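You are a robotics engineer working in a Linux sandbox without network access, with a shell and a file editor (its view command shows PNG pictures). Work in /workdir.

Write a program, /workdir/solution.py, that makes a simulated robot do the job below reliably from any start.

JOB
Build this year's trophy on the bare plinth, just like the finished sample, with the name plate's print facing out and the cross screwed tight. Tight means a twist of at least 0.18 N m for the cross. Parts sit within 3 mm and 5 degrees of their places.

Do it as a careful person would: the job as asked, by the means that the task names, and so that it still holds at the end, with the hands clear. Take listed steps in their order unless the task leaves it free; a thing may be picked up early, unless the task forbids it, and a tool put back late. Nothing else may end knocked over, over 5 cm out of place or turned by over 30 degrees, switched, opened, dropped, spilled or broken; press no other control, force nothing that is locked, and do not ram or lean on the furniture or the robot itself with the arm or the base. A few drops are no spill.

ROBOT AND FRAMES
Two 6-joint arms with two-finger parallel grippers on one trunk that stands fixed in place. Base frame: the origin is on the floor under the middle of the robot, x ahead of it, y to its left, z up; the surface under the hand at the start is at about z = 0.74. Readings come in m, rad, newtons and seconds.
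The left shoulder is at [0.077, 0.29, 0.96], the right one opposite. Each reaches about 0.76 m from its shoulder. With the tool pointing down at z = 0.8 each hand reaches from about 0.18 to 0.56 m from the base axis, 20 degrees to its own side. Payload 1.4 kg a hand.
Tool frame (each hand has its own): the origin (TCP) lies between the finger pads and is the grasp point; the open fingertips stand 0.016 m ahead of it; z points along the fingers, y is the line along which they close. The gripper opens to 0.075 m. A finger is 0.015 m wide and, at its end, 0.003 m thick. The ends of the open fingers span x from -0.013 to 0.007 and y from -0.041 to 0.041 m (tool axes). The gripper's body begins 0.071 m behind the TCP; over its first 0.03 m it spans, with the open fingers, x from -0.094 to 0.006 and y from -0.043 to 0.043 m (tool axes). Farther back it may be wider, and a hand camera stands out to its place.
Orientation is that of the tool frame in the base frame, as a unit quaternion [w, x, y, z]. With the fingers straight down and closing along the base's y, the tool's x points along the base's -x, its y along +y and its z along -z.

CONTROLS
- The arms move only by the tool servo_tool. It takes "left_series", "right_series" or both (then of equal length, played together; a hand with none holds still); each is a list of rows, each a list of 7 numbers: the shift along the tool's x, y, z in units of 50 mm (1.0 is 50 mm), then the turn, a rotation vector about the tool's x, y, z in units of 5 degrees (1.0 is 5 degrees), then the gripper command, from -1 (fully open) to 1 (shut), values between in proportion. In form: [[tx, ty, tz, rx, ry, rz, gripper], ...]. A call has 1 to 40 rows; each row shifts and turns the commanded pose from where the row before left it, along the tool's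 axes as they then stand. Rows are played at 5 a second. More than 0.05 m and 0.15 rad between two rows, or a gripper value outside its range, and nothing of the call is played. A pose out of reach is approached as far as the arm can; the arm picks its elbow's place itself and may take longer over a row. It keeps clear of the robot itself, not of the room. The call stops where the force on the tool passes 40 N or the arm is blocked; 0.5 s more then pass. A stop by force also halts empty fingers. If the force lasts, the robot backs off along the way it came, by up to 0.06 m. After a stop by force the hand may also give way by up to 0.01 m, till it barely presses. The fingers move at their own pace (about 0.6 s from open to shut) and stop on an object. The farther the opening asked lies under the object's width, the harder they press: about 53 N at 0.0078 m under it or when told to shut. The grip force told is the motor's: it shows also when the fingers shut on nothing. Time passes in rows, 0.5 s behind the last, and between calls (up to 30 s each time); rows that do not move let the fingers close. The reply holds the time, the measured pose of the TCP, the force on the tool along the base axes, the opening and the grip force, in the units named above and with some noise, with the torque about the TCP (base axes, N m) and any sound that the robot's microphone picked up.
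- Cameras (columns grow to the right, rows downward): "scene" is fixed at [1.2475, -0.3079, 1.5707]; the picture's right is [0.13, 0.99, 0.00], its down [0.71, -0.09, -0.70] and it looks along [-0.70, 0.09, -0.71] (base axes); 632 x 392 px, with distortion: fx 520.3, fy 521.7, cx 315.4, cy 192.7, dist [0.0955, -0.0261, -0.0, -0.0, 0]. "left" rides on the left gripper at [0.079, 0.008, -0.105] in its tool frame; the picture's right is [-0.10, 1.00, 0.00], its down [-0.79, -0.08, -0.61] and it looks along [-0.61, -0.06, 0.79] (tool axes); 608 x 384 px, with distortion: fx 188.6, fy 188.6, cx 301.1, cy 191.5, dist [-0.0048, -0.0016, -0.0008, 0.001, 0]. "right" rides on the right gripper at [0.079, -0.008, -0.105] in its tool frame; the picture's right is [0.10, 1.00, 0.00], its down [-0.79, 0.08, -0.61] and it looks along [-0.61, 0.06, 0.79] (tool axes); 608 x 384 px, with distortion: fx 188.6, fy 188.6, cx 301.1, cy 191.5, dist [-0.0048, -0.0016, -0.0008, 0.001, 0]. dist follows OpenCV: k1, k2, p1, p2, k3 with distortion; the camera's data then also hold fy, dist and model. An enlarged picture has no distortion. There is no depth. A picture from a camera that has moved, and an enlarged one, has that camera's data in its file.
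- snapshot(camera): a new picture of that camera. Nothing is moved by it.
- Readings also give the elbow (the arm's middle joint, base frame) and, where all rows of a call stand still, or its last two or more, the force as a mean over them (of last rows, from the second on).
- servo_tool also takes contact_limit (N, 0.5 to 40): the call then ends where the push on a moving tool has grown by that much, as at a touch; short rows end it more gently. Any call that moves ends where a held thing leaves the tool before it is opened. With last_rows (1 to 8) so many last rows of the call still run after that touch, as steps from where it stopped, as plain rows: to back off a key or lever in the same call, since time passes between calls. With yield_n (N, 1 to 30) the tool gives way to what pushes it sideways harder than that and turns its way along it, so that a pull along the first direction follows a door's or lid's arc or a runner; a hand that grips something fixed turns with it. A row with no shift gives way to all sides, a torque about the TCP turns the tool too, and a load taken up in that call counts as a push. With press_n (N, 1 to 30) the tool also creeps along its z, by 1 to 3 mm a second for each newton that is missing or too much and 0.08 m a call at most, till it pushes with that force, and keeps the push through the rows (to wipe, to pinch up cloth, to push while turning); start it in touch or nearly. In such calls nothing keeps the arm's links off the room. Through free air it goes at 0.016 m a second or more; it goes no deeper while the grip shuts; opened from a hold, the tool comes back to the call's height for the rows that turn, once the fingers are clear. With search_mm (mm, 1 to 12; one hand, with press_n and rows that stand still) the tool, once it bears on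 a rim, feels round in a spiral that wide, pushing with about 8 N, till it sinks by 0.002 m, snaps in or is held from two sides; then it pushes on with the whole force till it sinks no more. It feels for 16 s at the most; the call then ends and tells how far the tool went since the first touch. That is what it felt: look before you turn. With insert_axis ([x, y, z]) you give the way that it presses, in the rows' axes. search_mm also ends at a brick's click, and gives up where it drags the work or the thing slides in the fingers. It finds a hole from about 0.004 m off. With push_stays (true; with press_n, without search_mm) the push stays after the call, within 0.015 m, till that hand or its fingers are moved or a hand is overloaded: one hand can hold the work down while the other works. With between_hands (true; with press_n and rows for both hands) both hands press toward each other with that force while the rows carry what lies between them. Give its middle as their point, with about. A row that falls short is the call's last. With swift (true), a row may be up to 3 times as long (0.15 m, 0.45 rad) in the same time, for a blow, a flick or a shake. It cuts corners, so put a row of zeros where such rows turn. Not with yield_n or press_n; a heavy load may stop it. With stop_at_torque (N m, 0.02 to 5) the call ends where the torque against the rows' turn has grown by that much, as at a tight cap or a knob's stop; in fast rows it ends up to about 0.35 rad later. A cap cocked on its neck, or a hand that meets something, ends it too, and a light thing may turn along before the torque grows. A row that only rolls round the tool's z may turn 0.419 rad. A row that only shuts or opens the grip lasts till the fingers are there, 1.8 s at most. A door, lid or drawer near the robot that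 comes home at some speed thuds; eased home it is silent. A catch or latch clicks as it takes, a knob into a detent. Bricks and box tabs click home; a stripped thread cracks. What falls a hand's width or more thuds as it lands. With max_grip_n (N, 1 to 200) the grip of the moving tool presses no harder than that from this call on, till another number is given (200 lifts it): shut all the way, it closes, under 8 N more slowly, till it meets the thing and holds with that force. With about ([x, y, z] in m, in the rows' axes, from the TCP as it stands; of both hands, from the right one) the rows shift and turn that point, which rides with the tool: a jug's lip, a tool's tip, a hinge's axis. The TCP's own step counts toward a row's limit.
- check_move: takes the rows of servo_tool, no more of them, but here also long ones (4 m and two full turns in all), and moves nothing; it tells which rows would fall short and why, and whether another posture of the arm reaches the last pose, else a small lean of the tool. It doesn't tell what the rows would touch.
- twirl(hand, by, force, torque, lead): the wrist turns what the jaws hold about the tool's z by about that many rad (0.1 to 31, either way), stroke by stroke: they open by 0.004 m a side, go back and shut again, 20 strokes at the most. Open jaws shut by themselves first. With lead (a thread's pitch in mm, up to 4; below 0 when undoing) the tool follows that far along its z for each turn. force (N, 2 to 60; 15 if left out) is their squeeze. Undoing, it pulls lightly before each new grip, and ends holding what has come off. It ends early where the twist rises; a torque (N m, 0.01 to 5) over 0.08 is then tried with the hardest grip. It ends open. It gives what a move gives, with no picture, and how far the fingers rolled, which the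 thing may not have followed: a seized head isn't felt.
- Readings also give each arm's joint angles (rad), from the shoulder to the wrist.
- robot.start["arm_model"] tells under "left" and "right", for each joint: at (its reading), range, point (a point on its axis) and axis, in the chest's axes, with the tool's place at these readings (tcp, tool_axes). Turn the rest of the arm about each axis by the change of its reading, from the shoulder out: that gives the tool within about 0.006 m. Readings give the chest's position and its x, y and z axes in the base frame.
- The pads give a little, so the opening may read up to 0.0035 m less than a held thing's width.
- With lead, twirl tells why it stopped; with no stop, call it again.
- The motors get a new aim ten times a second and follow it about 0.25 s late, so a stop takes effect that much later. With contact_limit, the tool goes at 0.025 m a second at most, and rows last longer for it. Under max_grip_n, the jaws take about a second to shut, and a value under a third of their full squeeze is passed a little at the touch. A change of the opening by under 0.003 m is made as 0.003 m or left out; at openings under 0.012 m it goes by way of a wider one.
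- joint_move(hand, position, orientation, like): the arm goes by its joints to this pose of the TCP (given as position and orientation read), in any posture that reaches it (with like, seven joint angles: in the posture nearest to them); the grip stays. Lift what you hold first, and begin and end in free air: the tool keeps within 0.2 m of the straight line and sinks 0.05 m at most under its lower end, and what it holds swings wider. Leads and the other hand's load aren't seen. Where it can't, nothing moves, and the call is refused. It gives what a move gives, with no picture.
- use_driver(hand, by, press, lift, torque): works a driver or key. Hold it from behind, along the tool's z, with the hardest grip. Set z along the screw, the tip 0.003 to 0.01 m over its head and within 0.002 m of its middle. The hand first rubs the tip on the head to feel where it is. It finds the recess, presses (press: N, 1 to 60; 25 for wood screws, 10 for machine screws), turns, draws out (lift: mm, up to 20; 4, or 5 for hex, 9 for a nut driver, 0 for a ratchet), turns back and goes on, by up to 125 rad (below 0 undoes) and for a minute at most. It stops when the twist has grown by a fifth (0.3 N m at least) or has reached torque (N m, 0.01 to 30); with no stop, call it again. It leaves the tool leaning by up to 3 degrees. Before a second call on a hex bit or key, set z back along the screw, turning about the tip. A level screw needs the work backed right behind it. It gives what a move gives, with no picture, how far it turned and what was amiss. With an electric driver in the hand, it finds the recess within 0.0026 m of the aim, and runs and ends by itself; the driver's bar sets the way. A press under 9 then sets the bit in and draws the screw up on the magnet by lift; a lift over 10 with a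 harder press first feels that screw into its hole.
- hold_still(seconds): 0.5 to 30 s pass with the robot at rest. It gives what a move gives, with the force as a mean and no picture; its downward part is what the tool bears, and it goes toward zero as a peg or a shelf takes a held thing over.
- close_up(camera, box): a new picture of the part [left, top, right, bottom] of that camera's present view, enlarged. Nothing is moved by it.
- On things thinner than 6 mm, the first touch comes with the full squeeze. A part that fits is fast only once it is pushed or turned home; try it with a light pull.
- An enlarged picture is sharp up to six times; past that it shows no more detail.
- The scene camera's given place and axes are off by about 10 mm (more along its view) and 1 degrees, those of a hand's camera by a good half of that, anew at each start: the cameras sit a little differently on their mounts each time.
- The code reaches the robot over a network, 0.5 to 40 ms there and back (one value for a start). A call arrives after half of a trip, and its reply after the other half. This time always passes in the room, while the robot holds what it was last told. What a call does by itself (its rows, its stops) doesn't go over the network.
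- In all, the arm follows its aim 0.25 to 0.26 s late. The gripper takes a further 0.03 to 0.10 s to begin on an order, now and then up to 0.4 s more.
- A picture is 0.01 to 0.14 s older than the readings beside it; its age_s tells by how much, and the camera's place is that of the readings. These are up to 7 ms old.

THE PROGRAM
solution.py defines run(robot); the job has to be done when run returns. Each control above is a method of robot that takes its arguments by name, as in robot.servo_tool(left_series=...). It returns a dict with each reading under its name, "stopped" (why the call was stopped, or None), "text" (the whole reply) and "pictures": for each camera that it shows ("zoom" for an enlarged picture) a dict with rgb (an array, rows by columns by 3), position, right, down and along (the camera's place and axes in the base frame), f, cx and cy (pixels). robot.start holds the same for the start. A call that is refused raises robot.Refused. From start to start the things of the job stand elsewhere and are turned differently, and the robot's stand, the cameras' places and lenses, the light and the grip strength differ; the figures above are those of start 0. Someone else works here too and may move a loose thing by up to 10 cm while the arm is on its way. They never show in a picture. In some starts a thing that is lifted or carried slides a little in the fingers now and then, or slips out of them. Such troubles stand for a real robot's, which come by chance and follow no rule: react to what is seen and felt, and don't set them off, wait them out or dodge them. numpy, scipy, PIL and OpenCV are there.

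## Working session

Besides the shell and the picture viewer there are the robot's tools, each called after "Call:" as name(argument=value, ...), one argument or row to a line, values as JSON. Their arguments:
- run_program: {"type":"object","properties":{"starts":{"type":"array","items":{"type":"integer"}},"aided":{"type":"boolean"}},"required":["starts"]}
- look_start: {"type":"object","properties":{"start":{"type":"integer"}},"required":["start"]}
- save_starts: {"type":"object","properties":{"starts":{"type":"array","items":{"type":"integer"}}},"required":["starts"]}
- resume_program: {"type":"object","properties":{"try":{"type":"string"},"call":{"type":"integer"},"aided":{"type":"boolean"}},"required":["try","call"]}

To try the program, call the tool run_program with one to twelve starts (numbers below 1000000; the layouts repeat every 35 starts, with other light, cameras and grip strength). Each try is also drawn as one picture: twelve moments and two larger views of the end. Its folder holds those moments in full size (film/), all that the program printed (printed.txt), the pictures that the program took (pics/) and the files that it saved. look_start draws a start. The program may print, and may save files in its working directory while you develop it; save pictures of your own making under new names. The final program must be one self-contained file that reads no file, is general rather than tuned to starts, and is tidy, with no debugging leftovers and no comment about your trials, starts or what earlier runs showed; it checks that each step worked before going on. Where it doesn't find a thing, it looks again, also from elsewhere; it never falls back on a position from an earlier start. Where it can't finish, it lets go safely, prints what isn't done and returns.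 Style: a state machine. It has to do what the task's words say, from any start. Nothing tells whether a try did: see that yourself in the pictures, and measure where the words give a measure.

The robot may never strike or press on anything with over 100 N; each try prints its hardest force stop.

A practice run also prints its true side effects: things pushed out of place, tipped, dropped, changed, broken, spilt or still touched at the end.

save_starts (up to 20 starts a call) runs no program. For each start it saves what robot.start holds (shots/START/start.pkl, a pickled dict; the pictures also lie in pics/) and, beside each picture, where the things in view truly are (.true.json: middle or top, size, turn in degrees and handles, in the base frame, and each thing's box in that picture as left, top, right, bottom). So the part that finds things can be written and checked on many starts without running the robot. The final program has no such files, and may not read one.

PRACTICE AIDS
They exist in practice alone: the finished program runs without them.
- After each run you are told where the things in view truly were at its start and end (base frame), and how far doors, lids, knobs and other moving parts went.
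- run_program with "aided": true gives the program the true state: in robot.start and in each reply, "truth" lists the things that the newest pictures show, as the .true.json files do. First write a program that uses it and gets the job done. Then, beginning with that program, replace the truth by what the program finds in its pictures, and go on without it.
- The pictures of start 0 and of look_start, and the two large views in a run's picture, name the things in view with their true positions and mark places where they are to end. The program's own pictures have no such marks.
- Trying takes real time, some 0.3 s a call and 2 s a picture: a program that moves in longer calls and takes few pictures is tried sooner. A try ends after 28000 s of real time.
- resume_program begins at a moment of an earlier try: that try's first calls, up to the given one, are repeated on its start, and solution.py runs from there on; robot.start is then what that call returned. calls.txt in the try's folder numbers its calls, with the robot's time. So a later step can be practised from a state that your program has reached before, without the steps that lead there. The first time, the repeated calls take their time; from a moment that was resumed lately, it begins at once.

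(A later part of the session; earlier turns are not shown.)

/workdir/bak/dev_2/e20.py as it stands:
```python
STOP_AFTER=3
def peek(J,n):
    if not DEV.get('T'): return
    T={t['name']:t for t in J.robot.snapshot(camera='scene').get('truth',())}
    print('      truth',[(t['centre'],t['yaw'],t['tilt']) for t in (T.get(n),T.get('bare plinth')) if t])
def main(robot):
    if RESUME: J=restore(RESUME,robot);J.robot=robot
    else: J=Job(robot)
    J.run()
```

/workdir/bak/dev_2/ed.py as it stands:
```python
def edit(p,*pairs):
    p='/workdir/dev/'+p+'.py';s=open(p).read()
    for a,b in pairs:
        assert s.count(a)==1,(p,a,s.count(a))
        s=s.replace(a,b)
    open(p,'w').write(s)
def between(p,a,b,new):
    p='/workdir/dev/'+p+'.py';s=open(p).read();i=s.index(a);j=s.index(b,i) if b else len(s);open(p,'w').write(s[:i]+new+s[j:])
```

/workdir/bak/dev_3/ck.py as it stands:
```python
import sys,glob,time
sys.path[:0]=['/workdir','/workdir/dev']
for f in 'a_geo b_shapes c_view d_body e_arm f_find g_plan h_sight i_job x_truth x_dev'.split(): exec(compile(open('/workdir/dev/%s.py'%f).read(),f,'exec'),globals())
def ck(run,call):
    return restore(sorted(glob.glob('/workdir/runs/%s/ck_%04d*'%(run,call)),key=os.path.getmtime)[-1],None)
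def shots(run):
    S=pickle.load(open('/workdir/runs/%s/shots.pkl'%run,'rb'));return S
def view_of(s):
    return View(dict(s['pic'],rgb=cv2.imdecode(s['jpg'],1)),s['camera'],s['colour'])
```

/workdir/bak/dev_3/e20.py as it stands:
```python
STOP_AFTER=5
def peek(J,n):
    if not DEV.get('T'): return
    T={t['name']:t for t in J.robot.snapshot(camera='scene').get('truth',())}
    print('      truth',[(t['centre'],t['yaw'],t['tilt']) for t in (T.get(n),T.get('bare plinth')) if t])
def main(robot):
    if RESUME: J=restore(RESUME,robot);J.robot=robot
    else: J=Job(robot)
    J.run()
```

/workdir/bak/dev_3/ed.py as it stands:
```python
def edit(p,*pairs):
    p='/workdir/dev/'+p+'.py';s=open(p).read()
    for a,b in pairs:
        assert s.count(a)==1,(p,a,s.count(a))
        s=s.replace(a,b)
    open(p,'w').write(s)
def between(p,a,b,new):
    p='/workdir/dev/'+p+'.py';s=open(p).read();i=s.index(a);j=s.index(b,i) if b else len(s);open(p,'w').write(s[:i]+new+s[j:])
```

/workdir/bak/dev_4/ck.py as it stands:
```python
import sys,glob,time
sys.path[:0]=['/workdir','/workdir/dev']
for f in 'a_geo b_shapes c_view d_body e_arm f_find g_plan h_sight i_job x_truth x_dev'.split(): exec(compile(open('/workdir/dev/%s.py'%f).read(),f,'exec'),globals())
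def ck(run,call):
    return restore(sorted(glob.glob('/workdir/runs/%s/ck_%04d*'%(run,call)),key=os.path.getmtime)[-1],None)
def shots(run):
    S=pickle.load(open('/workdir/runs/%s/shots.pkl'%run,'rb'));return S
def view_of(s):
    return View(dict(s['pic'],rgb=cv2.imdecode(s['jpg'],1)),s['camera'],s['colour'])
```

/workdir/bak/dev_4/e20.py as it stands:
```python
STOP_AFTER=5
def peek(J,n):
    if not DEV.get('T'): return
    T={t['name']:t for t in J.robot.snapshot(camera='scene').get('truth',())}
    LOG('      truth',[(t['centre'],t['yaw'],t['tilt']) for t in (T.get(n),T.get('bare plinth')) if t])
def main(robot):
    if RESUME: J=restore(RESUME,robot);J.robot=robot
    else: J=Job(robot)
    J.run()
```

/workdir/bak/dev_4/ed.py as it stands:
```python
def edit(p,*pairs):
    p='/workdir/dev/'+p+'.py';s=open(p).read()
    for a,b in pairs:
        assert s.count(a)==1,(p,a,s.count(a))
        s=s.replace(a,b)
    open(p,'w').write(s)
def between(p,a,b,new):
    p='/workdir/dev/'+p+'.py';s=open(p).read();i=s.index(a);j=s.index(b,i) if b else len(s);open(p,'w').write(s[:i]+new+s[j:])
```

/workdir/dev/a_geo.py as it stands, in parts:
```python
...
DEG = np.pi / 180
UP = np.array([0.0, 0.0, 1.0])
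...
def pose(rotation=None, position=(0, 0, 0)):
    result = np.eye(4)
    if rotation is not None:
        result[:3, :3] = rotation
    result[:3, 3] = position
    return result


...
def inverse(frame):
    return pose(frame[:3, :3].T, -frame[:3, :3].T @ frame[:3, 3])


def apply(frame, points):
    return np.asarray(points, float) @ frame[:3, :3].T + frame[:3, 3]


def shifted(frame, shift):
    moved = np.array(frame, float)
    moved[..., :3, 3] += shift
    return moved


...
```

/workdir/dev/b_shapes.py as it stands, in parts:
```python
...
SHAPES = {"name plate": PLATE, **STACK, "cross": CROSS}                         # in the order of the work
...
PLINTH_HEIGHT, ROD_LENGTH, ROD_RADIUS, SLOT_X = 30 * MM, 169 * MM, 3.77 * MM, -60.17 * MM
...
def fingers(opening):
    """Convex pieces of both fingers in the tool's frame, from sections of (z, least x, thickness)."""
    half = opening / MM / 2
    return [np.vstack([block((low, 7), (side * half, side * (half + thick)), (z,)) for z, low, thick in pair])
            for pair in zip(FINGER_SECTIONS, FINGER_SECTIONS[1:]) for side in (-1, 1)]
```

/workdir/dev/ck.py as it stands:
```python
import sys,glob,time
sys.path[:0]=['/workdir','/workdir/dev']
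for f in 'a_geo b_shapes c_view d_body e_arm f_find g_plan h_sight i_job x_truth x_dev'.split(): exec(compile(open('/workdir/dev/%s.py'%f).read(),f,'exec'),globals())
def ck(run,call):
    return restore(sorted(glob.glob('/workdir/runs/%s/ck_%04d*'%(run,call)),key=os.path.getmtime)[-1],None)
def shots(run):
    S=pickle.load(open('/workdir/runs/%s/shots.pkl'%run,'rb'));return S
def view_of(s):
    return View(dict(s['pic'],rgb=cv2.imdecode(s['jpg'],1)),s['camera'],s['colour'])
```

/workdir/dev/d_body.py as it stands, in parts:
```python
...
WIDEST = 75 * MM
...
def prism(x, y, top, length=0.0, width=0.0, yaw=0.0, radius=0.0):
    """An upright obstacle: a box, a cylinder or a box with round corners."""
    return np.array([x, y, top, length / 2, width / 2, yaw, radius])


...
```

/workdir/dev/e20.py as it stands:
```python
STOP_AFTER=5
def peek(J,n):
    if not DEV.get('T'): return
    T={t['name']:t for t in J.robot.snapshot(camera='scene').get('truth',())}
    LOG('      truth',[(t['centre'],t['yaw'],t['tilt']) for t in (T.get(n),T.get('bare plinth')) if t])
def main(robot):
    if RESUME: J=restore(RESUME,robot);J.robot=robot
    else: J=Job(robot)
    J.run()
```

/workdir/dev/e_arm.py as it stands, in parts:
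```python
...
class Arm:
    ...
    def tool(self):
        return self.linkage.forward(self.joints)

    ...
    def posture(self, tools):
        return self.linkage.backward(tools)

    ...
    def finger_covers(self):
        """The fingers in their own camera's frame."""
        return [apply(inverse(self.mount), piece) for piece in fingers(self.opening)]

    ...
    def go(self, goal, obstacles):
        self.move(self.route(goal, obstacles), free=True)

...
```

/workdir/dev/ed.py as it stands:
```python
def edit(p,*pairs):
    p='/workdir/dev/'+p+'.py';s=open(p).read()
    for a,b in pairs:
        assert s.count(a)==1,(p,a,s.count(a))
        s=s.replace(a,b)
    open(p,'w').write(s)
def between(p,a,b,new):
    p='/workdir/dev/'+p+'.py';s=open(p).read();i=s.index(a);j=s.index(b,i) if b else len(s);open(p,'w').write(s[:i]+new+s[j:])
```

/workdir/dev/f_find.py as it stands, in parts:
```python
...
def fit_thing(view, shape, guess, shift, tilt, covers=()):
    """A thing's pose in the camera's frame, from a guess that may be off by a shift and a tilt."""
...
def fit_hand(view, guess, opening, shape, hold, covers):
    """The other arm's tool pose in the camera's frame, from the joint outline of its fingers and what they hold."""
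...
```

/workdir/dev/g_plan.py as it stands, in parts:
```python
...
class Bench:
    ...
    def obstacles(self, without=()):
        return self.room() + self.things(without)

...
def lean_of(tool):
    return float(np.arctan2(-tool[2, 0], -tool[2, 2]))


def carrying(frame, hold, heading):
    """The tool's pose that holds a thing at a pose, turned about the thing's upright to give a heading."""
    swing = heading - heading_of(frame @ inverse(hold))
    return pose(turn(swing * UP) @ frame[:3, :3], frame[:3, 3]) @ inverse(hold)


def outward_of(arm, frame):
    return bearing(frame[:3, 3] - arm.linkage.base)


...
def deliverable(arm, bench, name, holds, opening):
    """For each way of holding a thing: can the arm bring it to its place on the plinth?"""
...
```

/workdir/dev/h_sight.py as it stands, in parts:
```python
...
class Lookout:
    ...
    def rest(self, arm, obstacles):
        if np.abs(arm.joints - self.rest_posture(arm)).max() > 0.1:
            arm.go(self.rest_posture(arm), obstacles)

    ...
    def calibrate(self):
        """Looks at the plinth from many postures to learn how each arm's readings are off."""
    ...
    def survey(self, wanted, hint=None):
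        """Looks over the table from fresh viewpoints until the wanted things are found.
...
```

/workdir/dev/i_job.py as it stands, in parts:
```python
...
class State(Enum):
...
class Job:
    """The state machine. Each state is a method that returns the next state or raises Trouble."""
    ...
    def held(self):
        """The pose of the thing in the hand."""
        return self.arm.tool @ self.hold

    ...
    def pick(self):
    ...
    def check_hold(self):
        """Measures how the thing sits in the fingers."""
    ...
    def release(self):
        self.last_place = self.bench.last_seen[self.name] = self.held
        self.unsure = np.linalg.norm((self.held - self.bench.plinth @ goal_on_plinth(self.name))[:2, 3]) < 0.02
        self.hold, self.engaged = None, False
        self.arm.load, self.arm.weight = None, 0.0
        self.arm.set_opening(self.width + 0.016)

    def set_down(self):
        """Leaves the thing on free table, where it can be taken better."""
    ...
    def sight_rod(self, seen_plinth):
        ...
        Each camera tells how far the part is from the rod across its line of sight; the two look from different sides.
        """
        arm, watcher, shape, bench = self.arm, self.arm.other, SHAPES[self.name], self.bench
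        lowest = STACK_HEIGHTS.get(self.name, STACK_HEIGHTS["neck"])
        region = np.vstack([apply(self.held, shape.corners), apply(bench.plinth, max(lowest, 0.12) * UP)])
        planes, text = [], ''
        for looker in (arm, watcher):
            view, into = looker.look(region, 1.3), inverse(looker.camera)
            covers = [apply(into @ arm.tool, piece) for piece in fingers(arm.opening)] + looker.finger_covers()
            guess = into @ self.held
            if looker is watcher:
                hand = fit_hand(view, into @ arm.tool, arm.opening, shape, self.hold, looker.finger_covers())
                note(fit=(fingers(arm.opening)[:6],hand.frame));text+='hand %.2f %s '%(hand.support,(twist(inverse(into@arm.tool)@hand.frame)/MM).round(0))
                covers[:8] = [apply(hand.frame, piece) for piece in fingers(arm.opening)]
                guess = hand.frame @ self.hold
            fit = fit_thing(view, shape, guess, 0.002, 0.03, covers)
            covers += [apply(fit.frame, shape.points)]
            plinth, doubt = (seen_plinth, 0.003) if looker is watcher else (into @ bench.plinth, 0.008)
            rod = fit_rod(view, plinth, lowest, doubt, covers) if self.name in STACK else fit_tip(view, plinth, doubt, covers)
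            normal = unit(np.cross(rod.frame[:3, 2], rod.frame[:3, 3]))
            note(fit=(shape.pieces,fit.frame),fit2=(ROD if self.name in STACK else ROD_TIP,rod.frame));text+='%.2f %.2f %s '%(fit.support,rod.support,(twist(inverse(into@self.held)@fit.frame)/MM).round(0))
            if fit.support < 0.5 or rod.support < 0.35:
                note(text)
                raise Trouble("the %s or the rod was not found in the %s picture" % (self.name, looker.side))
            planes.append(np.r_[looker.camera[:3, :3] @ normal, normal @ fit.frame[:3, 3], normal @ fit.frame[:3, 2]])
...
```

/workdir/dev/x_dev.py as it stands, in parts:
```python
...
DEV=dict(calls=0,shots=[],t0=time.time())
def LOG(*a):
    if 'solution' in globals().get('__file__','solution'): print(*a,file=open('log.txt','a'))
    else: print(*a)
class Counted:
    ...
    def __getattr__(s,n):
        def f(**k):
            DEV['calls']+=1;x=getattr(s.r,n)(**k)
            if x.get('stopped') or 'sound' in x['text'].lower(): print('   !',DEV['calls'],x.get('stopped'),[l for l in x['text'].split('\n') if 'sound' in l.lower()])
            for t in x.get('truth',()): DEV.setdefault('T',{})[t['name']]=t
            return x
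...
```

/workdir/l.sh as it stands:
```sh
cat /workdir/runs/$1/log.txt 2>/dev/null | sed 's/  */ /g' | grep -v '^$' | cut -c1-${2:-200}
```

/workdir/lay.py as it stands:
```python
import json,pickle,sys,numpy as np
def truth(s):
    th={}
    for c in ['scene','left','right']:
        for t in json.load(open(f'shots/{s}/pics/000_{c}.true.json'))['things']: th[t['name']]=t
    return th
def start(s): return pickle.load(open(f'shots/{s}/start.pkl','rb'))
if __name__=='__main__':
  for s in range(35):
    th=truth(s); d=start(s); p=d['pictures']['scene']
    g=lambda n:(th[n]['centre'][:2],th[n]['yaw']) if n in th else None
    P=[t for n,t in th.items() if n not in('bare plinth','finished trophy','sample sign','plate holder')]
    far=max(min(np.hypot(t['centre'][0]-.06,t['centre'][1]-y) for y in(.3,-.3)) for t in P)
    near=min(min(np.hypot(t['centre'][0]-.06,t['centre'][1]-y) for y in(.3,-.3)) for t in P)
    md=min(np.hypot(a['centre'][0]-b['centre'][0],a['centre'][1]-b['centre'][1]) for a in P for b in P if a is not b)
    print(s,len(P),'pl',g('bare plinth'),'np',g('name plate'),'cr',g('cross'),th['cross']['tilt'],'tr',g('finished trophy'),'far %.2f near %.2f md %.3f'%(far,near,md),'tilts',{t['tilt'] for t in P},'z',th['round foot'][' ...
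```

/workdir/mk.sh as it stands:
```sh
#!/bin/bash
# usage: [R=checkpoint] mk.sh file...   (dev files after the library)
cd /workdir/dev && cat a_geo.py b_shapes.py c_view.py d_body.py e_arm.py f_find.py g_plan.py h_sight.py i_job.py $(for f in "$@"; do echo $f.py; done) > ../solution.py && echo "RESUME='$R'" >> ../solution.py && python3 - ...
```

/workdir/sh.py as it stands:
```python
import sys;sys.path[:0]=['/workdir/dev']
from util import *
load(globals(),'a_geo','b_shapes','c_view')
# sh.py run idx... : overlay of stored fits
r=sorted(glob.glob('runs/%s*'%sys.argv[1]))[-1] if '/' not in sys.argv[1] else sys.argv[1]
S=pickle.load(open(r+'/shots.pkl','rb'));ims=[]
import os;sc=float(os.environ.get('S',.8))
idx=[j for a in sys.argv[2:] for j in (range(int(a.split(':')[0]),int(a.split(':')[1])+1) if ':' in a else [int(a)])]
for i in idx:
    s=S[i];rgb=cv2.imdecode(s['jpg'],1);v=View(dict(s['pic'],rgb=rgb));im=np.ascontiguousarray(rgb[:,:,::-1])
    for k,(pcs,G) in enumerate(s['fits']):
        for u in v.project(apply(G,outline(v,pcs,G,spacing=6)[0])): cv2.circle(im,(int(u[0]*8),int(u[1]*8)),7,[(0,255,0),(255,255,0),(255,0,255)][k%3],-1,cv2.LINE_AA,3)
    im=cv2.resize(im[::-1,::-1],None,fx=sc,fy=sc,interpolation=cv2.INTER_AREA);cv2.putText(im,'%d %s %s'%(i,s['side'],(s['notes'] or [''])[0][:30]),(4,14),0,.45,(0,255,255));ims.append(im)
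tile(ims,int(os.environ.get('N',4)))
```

```bash
cd /workdir && python3 - <<'EOF'
import sys;sys.path.insert(0,'dev')
from ed import *
between('i_job','''            covers = [apply(into @ arm.tool, piece) for piece in fingers''','''            covers += [apply(fit.frame, shape.points)]''','''            hand, covers = into @ arm.tool, looker.finger_covers()
            if looker is watcher:
                hand = fit_hand(view, hand, arm.opening, shape, self.hold, covers).frame
                covers += [apply(hand, piece) for piece in fingers(arm.opening)]
            fit = max((fit_thing(view, shape, hand @ self.hold, shift, 0.03, covers) for shift in (0.002, 0.005)),
                      key=lambda fit: fit.support)
''')
edit('x_dev',("            DEV['calls']+=1;x=getattr","""            if n=='servo_tool' and DEV.get('slip') is not None:
                key=DEV['slip'][0]+'_series';R=k.get(key,())
                if len(R)>=8:
                    i=int(DEV['slip'][1]*(len(R)-4))
                    for r in R[i:i+3]: r[6]=max(-1,1-2*(DEV['slip'][2]+.008)/WIDEST)
                    LOG('   DROP at row %d of %d'%(i,len(R)));DEV['slip']=None
            DEV['calls']+=1;x=getattr"""))
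EOF
cat > dev/e26.py <<'EOF'
STOP_AFTER=5
def peek(J,n): pass
def main(robot):
    J=Job(robot);J.calibrate();B=J.bench;J.lookout.survey(list(SHAPES));rng=np.random.default_rng(int(B.plinth[0,3]*1e6))
    for n in SHAPES:
        try:
            J.name=n
            if n not in B.loose: continue
            st=State.PICK
            for k in range(4):
                if st is not State.ROUTE and n in B.loose: st=J.pick()
            A=J.arm;J.check_hold();p0=J.held[:3,3]
            if not deliverable(A,B,n,J.hold[None],J.width)[0]: J.set_down();del B.loose[n];continue
            J.lookout.rest(A.other,B.obstacles());tip=B.plinth@pose(None,ROD_LENGTH*UP)
            goal=B.plinth@pose(None,(SLOT_X,0,.04))@inverse(J.hold) if n=='name plate' else shifted(carrying(tip,J.hold,outward_of(A,tip)),.04*UP)
            if n=='name plate': A.load=None
            u=rng.random();DEV['slip']=A.side,u,J.width
            A.go(A.posture(goal),B.obstacles());J.release();robot.hold_still(seconds=2)
            T={t['name']:t for t in robot.snapshot(camera='scene').get('truth',())};t=T.get(n)
            print('DROP',n,'u %.2f'%u,'from',p0[:2].round(2),'plinth',B.plinth[:2,3].round(2),'->',t and (t['centre'],t['yaw'],t['tilt']))
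            if t: B.clutter.append(prism(*t['centre'][:2],t['centre'][2]+.02,radius=.025))
        except Trouble as e:
            print(n,e);DEV['slip']=None
            if J.hold is not None: J.release()
EOF
./mk.sh x_truth x_dev e26
```

```text
(no output)
```

Call:
run_program(
  starts=[7,14,0,3],
  aided=true,
)

```text
start 7: the program ran to its end; ended at 594 s after 422 calls; force stops 0; side effects: cup foot on the floor; cup cross was dropped, not set down; cup ring was dropped, not set down; cup large ring was dropped, not set down; cup plate was dropped, not set down; picture: runs/043_start7/film.png
truly, at the start (base frame, m): round foot middle [0.372, -0.013, 0.747], turned 57.0 degrees; large ring middle [0.588, 0.21, 0.745], turned -71.0 degrees; cone middle [0.522, 0.312, 0.753], turned 82.0 degrees; medium ring middle [0.498, 0.179, 0.745], turned 100.0 degrees; stem middle [0.738, -0.108, 0.757], turned 58.0 degrees; small ring middle [0.426, 0.059, 0.745], turned -8.0 degrees; collar middle [0.511, -0.164, 0.747], turned -132.0 degrees; neck middle [0.633, -0.169, 0.747], turned -3.0 degrees; crown middle [0.508, 0.4, 0.756], turned -27.0 degrees; name plate middle [0.703, -0.273, 0.76], turned -74.0 degrees; cross middle [0.408, -0.139, 0.748], turned -12.0 degrees; bare plinth middle [0.52, -0.01, 0.84], turned -90.0 degrees
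truly, at the end (base frame, m): round foot middle [-0.059, 0.29, 0.007], turned 84.0 degrees; large ring middle [0.409, 0.009, 0.745], turned -22.0 degrees; cone middle [0.333, -0.156, 0.756], turned 48.0 degrees; medium ring middle [0.552, 0.038, 0.775], turned 87.0 degrees; stem middle [0.739, -0.107, 0.757], turned 58.0 degrees; small ring middle [0.433, 0.056, 0.745], turned -7.0 degrees; collar middle [0.556, -0.049, 0.777], turned -132.0 degrees; neck middle [0.634, -0.166, 0.747], turned -1.0 degrees; crown middle [0.511, 0.4, 0.756], turned -27.0 degrees; name plate middle [0.662, -0.282, 0.741], turned -74.0 degrees; cross middle [0.155, -0.08, 0.053], turned -82.0 degrees; bare plinth middle [0.52, -0.01, 0.84], turned -90.0 degrees; finished trophy middle [0.764, 0.132, 0.857], turned -69.0 degrees; plate holder middle [0.698, -0.274, 0.746], turned -74.0 degrees
DROP name plate u 0.20 from [ 0.72 -0.26] plinth [0.53 0.  ] -> ([0.662, -0.282, 0.741], -74.0, 90)
DROP round foot u 0.18 from [ 0.38 -0.  ] plinth [0.53 0.  ] -> ([0.422, 0.017, 0.747], 56.0, 0)
DROP large ring u 0.92 from [0.58 0.23] plinth [0.53 0.  ] -> ([0.409, 0.009, 0.745], -22.0, 0)
DROP cone u 0.95 from [0.54 0.27] plinth [0.53 0.  ] -> ([0.333, -0.156, 0.756], 48.0, 103)
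DROP medium ring u 0.59 from [0.5  0.19] plinth [0.53 0.  ] -> ([0.552, 0.038, 0.775], 87.0, 0)
DROP stem u 0.11 from [ 0.75 -0.09] plinth [0.53 0.  ] -> ([0.739, -0.107, 0.757], 58.0, 0)
DROP small ring u 0.13 from [0.43 0.07] plinth [0.53 0.  ] -> ([0.433, 0.056, 0.745], -7.0, 0)
DROP collar u 0.54 from [ 0.52 -0.15] plinth [0.53 0.  ] -> ([0.556, -0.049, 0.777], -132.0, 0)
DROP neck u 0.64 from [ 0.64 -0.16] plinth [0.53 0.  ] -> ([0.634, -0.166, 0.747], -1.0, 0)
DROP crown u 0.04 from [0.5  0.41] plinth [0.53 0.  ] -> ([0.511, 0.4, 0.756], -27.0, 0)
DROP cross u 0.47 from [ 0.42 -0.11] plinth [0.53 0.  ] -> ([0.155, -0.08, 0.053], -82.0, 98)
real time 467

start 14: the program ran to its end; ended at 546 s after 363 calls; force stops 0; side effects: none; picture: runs/043_start14/film.png
truly, at the start (base frame, m): round foot middle [0.539, -0.298, 0.747], turned -144.0 degrees; large ring middle [0.533, -0.069, 0.745], turned -11.0 degrees; cone middle [0.343, 0.098, 0.753], turned -165.0 degrees; medium ring middle [0.302, -0.408, 0.745], turned 32.0 degrees; stem middle [0.215, -0.251, 0.757], turned -154.0 degrees; small ring middle [0.278, 0.061, 0.745], turned -13.0 degrees; collar middle [0.267, 0.133, 0.747], turned 165.0 degrees; neck middle [0.439, -0.191, 0.747], turned -67.0 degrees; crown middle [0.224, -0.047, 0.756], turned 29.0 degrees; name plate middle [0.348, -0.26, 0.76], turned -118.0 degrees; cross middle [0.441, -0.427, 0.748], turned 2.0 degrees; bare plinth middle [0.37, -0.06, 0.84], turned -90.0 degrees; plate holder middle [0.348, -0.26, 0.746], turned -118.0 degrees; sample sign middle [0.603, 0.23, 0.76], turned -90.0 degrees; finished trophy middle [0.671, 0.028, 0.857], turned -74.0 degrees
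truly, at the end (base frame, m): round foot middle [0.584, -0.299, 0.747], turned -166.0 degrees; large ring middle [0.575, -0.047, 0.745], turned -10.0 degrees; cone middle [0.179, -0.178, 0.753], turned -11.0 degrees; medium ring middle [0.356, -0.311, 0.751], turned 56.0 degrees; stem middle [0.262, -0.331, 0.757], turned -112.0 degrees; small ring middle [0.233, -0.037, 0.745], turned 154.0 degrees; collar middle [0.426, 0.098, 0.746], turned 46.0 degrees; neck middle [0.441, -0.19, 0.747], turned -66.0 degrees; crown middle [0.195, -0.048, 0.756], turned 11.0 degrees; name plate middle [0.327, -0.016, 0.771], turned -72.0 degrees; cross middle [0.624, -0.062, 0.758], turned -162.0 degrees; bare plinth middle [0.37, -0.06, 0.84], turned -90.0 degrees; plate holder middle [0.349, -0.26, 0.746], turned -119.0 degrees; finished trophy middle [0.671, 0.028, 0.857], turned -74.0 degrees
DROP name plate u 0.64 from [ 0.35 -0.26] plinth [ 0.37 -0.06] -> ([0.327, -0.016, 0.771], -72.0, 90)
   ! 142 stopped in row 8 (right hand): the held thing left the tool; the commanded pose is now the measured one []
round foot the right arm was stopped (stopped in row 8 (right hand): the held thing left the tool; the commanded pose is now the measured one)
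DROP large ring u 0.19 from [ 0.53 -0.06] plinth [ 0.37 -0.06] -> ([0.575, -0.047, 0.745], -10.0, 0)
DROP cone u 0.99 from [0.34 0.1 ] plinth [ 0.37 -0.06] -> ([0.179, -0.178, 0.753], -11.0, 0)
DROP medium ring u 0.28 from [ 0.3  -0.41] plinth [ 0.37 -0.06] -> ([0.356, -0.311, 0.751], 56.0, 26)
DROP stem u 0.22 from [ 0.21 -0.25] plinth [ 0.37 -0.06] -> ([0.262, -0.331, 0.757], -112.0, 0)
DROP small ring u 0.99 from [0.28 0.06] plinth [ 0.37 -0.06] -> ([0.233, -0.037, 0.745], 154.0, 180)
DROP collar u 0.28 from [0.26 0.14] plinth [ 0.37 -0.06] -> ([0.426, 0.098, 0.746], 46.0, 180)
DROP neck u 0.04 from [ 0.44 -0.19] plinth [ 0.37 -0.06] -> ([0.441, -0.19, 0.747], -66.0, 0)
crown the left hand is held back by something
DROP cross u 0.73 from [ 0.44 -0.4 ] plinth [ 0.37 -0.06] -> ([0.624, -0.062, 0.758], -162.0, 138)
real time 440

start 0: the program ran to its end; ended at 467 s after 333 calls; force stops 0; side effects: cup ring on the floor; cup cross was dropped, not set down; cup plate was dropped, not set down; cup large ring was dropped, not set down; cup ring was dropped, not set down; picture: runs/043_start0/film.png
truly, at the start (base frame, m): round foot middle [0.448, -0.371, 0.747], turned 161.0 degrees; large ring middle [0.664, 0.072, 0.745], turned 93.0 degrees; cone middle [0.407, 0.161, 0.753], turned 31.0 degrees; medium ring middle [0.462, -0.129, 0.745], turned 49.0 degrees; stem middle [0.577, -0.161, 0.757], turned 103.0 degrees; small ring middle [0.506, 0.206, 0.745], turned 122.0 degrees; collar middle [0.516, 0.111, 0.747], turned -33.0 degrees; neck middle [0.677, 0.006, 0.747], turned 152.0 degrees; crown middle [0.401, 0.229, 0.756], turned -101.0 degrees; name plate middle [0.57, -0.271, 0.76], turned -93.0 degrees; cross middle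 [0.34, 0.019, 0.748], turned 64.0 degrees; plate holder middle [0.57, -0.271, 0.746], turned -93.0 degrees; bare plinth middle [0.52, -0.01, 0.84], turned -90.0 degrees
truly, at the end (base frame, m): round foot middle [0.497, -0.102, 0.747], turned -58.0 degrees; large ring middle [0.707, 0.017, 0.745], turned -179.0 degrees; cone middle [0.499, 0.073, 0.753], turned 21.0 degrees; medium ring middle [-0.62, 0.112, 0.005], turned 134.0 degrees; stem middle [0.583, -0.176, 0.757], turned -172.0 degrees; small ring middle [0.532, 0.02, 0.775], turned -58.0 degrees; collar middle [0.447, 0.333, 0.747], turned -74.0 degrees; neck middle [0.659, -0.011, 0.747], turned -158.0 degrees; crown middle [0.549, 0.079, 0.755], turned 13.0 degrees; name plate middle [0.473, -0.044, 0.771], turned -85.0 degrees; cross middle [0.558, 0.009, 0.778], turned -159.0 degrees; bare plinth middle [0.52, -0.01, 0.84], turned -90.0 degrees; plate holder middle [0.569, -0.271, 0.746], turned -93.0 degrees; finished trophy middle [0.805, 0.129, 0.857], turned -75.0 degrees; sample sign middle [0.753, 0.28, 0.76], turned -90.0 degrees
DROP name plate u 0.85 from [ 0.56 -0.29] plinth [ 0.54 -0.03] -> ([0.473, -0.044, 0.771], -85.0, 90)
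DROP round foot u 0.56 from [ 0.44 -0.39] plinth [ 0.54 -0.03] -> ([0.497, -0.102, 0.747], -58.0, 0)
DROP large ring u 0.86 from [0.67 0.05] plinth [ 0.54 -0.03] -> ([0.707, 0.017, 0.745], -179.0, 180)
DROP cone u 0.52 from [0.42 0.15] plinth [ 0.54 -0.03] -> ([0.499, 0.073, 0.753], 21.0, 0)
DROP medium ring u 0.86 from [ 0.46 -0.15] plinth [ 0.54 -0.03] -> ([-0.62, 0.112, 0.005], 134.0, 180)
DROP stem u 0.46 from [ 0.56 -0.2 ] plinth [ 0.54 -0.03] -> ([0.583, -0.176, 0.757], -172.0, 0)
DROP small ring u 0.92 from [0.52 0.19] plinth [ 0.54 -0.03] -> ([0.533, 0.019, 0.775], -58.0, 180)
neck no hand can get at the neck
DROP crown u 0.70 from [0.42 0.21] plinth [ 0.54 -0.03] -> ([0.549, 0.079, 0.755], 13.0, 180)
DROP cross u 0.70 from [0.33 0.02] plinth [ 0.54 -0.03] -> ([0.558, 0.009, 0.778], -159.0, 98)
real time 401

start 3: the program ran to its end; ended at 278 s after 195 calls; force stops 0; side effects: none; picture: runs/043_start3/film.png
truly, at the start (base frame, m): round foot middle [0.679, -0.369, 0.747], turned -142.0 degrees; large ring middle [0.3, -0.337, 0.745], turned 138.0 degrees; cone middle [0.543, 0.169, 0.753], turned 39.0 degrees; medium ring middle [0.305, -0.269, 0.745], turned -83.0 degrees; stem middle [0.429, -0.418, 0.757], turned -99.0 degrees; small ring middle [0.248, -0.052, 0.745], turned -149.0 degrees; collar middle [0.546, -0.146, 0.747], turned -91.0 degrees; neck middle [0.506, -0.304, 0.747], turned 35.0 degrees; crown middle [0.332, 0.046, 0.756], turned -146.0 degrees; name plate middle [0.486, -0.44, 0.76], turned -93.0 degrees; cross middle [0.433, -0.246, 0.748], turned -143.0 degrees; bare plinth middle [0.42, -0.11, 0.84], turned -90.0 degrees; plate holder middle [0.486, -0.44, 0.746], turned -93.0 degrees; finished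 trophy middle [0.668, -0.036, 0.857], turned -93.0 degrees
truly, at the end (base frame, m): round foot middle [0.643, -0.249, 0.747], turned -123.0 degrees; large ring middle [0.318, -0.324, 0.745], turned 141.0 degrees; cone middle [0.586, 0.221, 0.753], turned 38.0 degrees; medium ring middle [0.305, -0.269, 0.745], turned -83.0 degrees; stem middle [0.429, -0.418, 0.757], turned -99.0 degrees; small ring middle [0.248, -0.052, 0.745], turned -149.0 degrees; collar middle [0.546, -0.146, 0.747], turned -91.0 degrees; neck middle [0.506, -0.304, 0.747], turned 35.0 degrees; crown middle [0.332, 0.046, 0.756], turned -146.0 degrees; name plate middle [0.501, -0.373, 0.749], turned -83.0 degrees; cross middle [0.433, -0.246, 0.748], turned -143.0 degrees; sample sign middle [0.653, 0.18, 0.76], turned -90.0 degrees; finished trophy middle [0.668, -0.036, 0.857], turned -93.0 degrees; bare plinth middle [0.42, -0.11, 0.84], turned -90.0 degrees; plate holder middle [0.486, -0.44, 0.746], turned -93.0 degrees
DROP name plate u 0.18 from [ 0.49 -0.44] plinth [ 0.43 -0.11] -> ([0.501, -0.373, 0.749], -83.0, 88)
DROP round foot u 0.71 from [ 0.68 -0.37] plinth [ 0.43 -0.11] -> ([0.643, -0.249, 0.747], -123.0, 0)
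DROP large ring u 0.14 from [ 0.3  -0.34] plinth [ 0.43 -0.11] -> ([0.318, -0.324, 0.745], 141.0, 0)
Traceback (most recent call last):
  File "solution.py", line 2255, in run
    try: main(robot)
         ~~~~^^^^^^^
  File "solution.py", line 2277, in main
    A=J.arm;J.check_hold();p0=J.held[:3,3]
            ~~~~~~~~~~~~^^
  File "solution.py", line 1841, in check_hold
    slid = pose(turn([0, swing, 0]), PAD_POINT) @ pose(None, -PAD_POINT) @ self.hold
           ~~~~~~~~~~~~~~~~~~~~~~~~~~~~~~~~~~~~~~~~~~~~~~~~~~~~~~~~~~~~~~^~~~~~~~~~~
ValueError: matmul: Input operand 1 does not have enough dimensions (has 0, gufunc core with signature (n?,k),(k,m?)->(n?,m?) requires 1)
real time 250
```

```bash
cd /workdir && sh l.sh 043_start14 150 | grep -A8 'pick round foot'; sh l.sh 043_start0 150 | tail -32 | head -12; cat > dev/t53.py <<'EOF'
from ck import *
import lay
for r,c in (('042_start5',333),('042_start5',334),('042_start10',202)):
    J=ck(r,c);print(J.state,J.name,J.arm.tool[:3,3],J.held[:3,3],J.arm.opening,J.bench.plinth[:3,3],J.bench.last_seen[J.name][:3,3],lean_of(J.arm.tool)/DEG)
    if c!=333: print(J.arm.reply['text'][:600])
print(lay.truth(5)['medium ring'],lay.truth(10)['large ring'])
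EOF
OMP_NUM_THREADS=1 python3 dev/t53.py; S=.62 N=3 python3 sh.py runs/042_start10 68 69 70 && cp v/a.png v/b.png; n=$(sh l.sh 043_start14 150 | grep -A3 'pick round foot' | grep measure | tail -1 | sed 's/.*\[\([0-9]*\)\] measure.*/\1/'); S=.62 N=3 python3 sh.py runs/043_start14 $((n-1)) $n $((n+1)); python3 -c "
import cv2,numpy as np
cv2.imwrite('v/a.png',np.vstack([cv2.imread('v/b.png'),cv2.imread('v/a.png')]))"
```

```text
126[46] pick round foot right 45.00 1.02 1.53 0.07
131[48] measure round foot 1.00 0.82 [ 0.3 -2. 1.6 1.4 -3.5 -0.3]
134[49] measure round foot 0.93 0.80 [ 0.4 0. -0.4 -0.8 3.4 -0.1]
137[49] settle 3
138[49] closed 54.10 58.02
141[50] measure round foot 0.98 0.83 [ 0.4 0.1 0.2 3. -11.7 -4.2]
 DROP at row 18 of 24
143[50] pick large ring right 42.00 42.04 2.05 0.06
148[52] measure large ring 0.97 0.94 [-0.1 -2.7 1.1 -0.3 -0.1 -0.1]
258[70] closed 22.70 23.95
261[71] measure small ring 1.00 0.81 [-0.3 0.2 -0.2 2.6 -4.9 -1.1]
 DROP at row 13 of 19
266[71] pick collar left 6.00 36.15 34.43 0.05
271[73] identify [('cross', 0.18), ('small ring', 0.14)]
271[73] clutter [ 0.68 -0.04 0.77 0.01 0.03 1.36 0. ]
272[74] identify [('collar', 0.26)]
272[74] clutter [0.76 0.22 0.76 0.03 0.03 0.54 0. ]
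273[75] measure collar 0.99 0.89 [ 1.1 -1.6 0.6 -1.1 1.4 0.1]
276[76] measure collar 0.93 0.90 [-1.1 1.7 -1.3 -0.2 0.3 0.8]
278[76] settle 2
279[76] closed 33.30 36.00
State.THREAD medium ring [0.51 0.12 0.8 ] [0.52 0.12 0.78] 0.0326 [ 0.49 -0.02  0.77] [0.52 0.12 0.74] 42.343149089930584
State.RECOVER medium ring [0.51 0.07 1.02] [0.52 0.07 1.  ] 0.0 [ 0.49 -0.02  0.77] [0.52 0.12 0.74] 44.27536768762189
time: 438.5
left_position: [0.5055, 0.081, 1.0158]
left_orientation: [0.342, 0.174, 0.919, -0.085]
left_contact_force: [-2.4, 1.1, -1.2]
left_ft_torque: [0.06, -0.06, -0.02]
left_gripper_width: 0.0
left_finger_force: 21.4
left_joint angles: [0.456, 0.386, 0.0, 1.344, 0.691, 1.587, 0.075]
left_elbow: [0.1668, 0.247, 1.2051]
right_position: [0.2634, -0.3086, 1.0621]
right_orientation: [0.177, -0.094, 0.98, -0.01]
right_contact_force: [-1.3, 0.3, -0.2]
right_ft_torque: [-0.01, -0.01, -0.01]
right_gripper_width: 0.0593
right_finger_force: 0.1
right_joint angles: [-0.014, -0.361, 0.0, 1.785, 1.363,
State.RECOVER large ring [ 0.59 -0.04  0.81] [ 0.59 -0.04  0.79] 0.0284 [0.49 0.07 0.77] [ 0.59 -0.04  0.74] 47.30193507621463
time: 254.0
left_position: [0.2474, 0.3177, 1.0561]
left_orientation: [0.143, 0.081, 0.986, -0.005]
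left_contact_force: [-0.8, -0.2, -1.0]
left_ft_torque: [0.0, 0.0, -0.02]
left_gripper_width: 0.0751
left_finger_force: 0.0
left_joint angles: [-0.089, -0.36, 0.0, 1.796, 1.422, 1.513, -0.244]
left_elbow: [-0.012, 0.2939, 1.2071]
right_position: [0.5853, -0.014, 0.8234]
right_orientation: [0.409, -0.229, 0.876, 0.112]
right_contact_force: [0.9, 0.9, -1.6]
right_ft_torque: [0.01, -0.03, -0.01]
right_gripper_width: 0.0284
right_finger_force: 0.0
right_joint angles: [0.494, 0.862, 0.0, 1.449, -0.044
{'name': 'medium ring', 'centre': [0.506, 0.128, 0.745], 'size': [0.034, 0.032, 0.01], 'yaw': -101.0, 'tilt': 0, 'foot_top_z': [0.74, 0.75], 'box': [507, 208, 524, 219]} {'name': 'large ring', 'centre': [0.585, -0.019, 0.745], 'size': [0.046, 0.044, 0.01], 'yaw': 72.0, 'tilt': 0, 'foot_top_z': [0.74, 0.75], 'box': [436, 240, 457, 254]}
```

View /workdir/v/a.png

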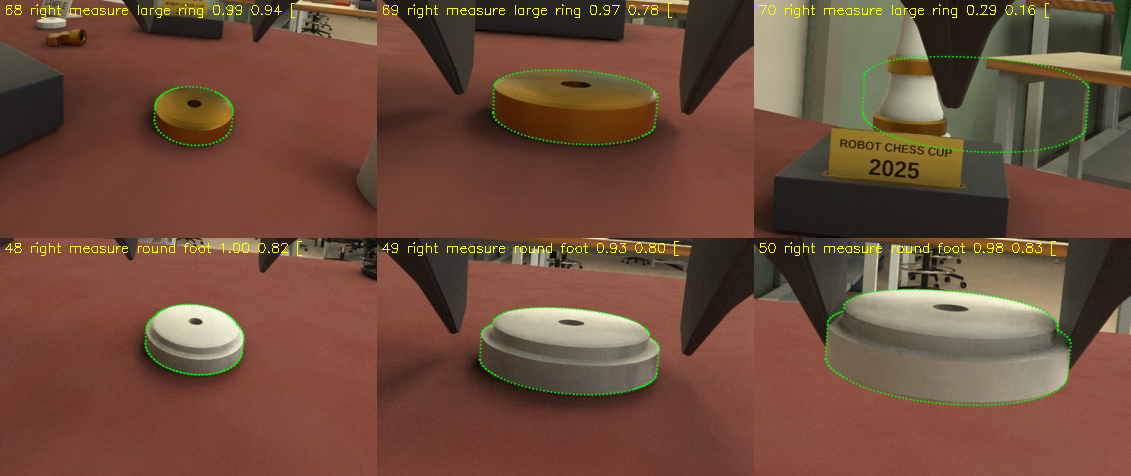

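```bash
cd /workdir; ls; cat mk.sh; wc -l dev/[a-i]_*.py dev/x_*.py dev/e20.py
```

```text
bak
dev
grid.py
l.sh
lay.py
mk.sh
mont.py
p.sh
pics
runs
sh.py
shots
solution.py
start0
tab.py
v
#!/bin/bash
# usage: [R=checkpoint] mk.sh file...   (dev files after the library)
cd /workdir/dev && cat a_geo.py b_shapes.py c_view.py d_body.py e_arm.py f_find.py g_plan.py h_sight.py i_job.py $(for f in "$@"; do echo $f.py; done) > ../solution.py && echo "RESUME='$R'" >> ../solution.py && python3 -m py_compile ../solution.py && rm -rf ../__pycache__
    92 dev/a_geo.py
   106 dev/b_shapes.py
   219 dev/c_view.py
   136 dev/d_body.py
   337 dev/e_arm.py
   271 dev/f_find.py
   250 dev/g_plan.py
   275 dev/h_sight.py
   499 dev/i_job.py
    16 dev/x_common.py
    58 dev/x_dev.py
    22 dev/x_truth.py
     9 dev/e20.py
  2290 total
```

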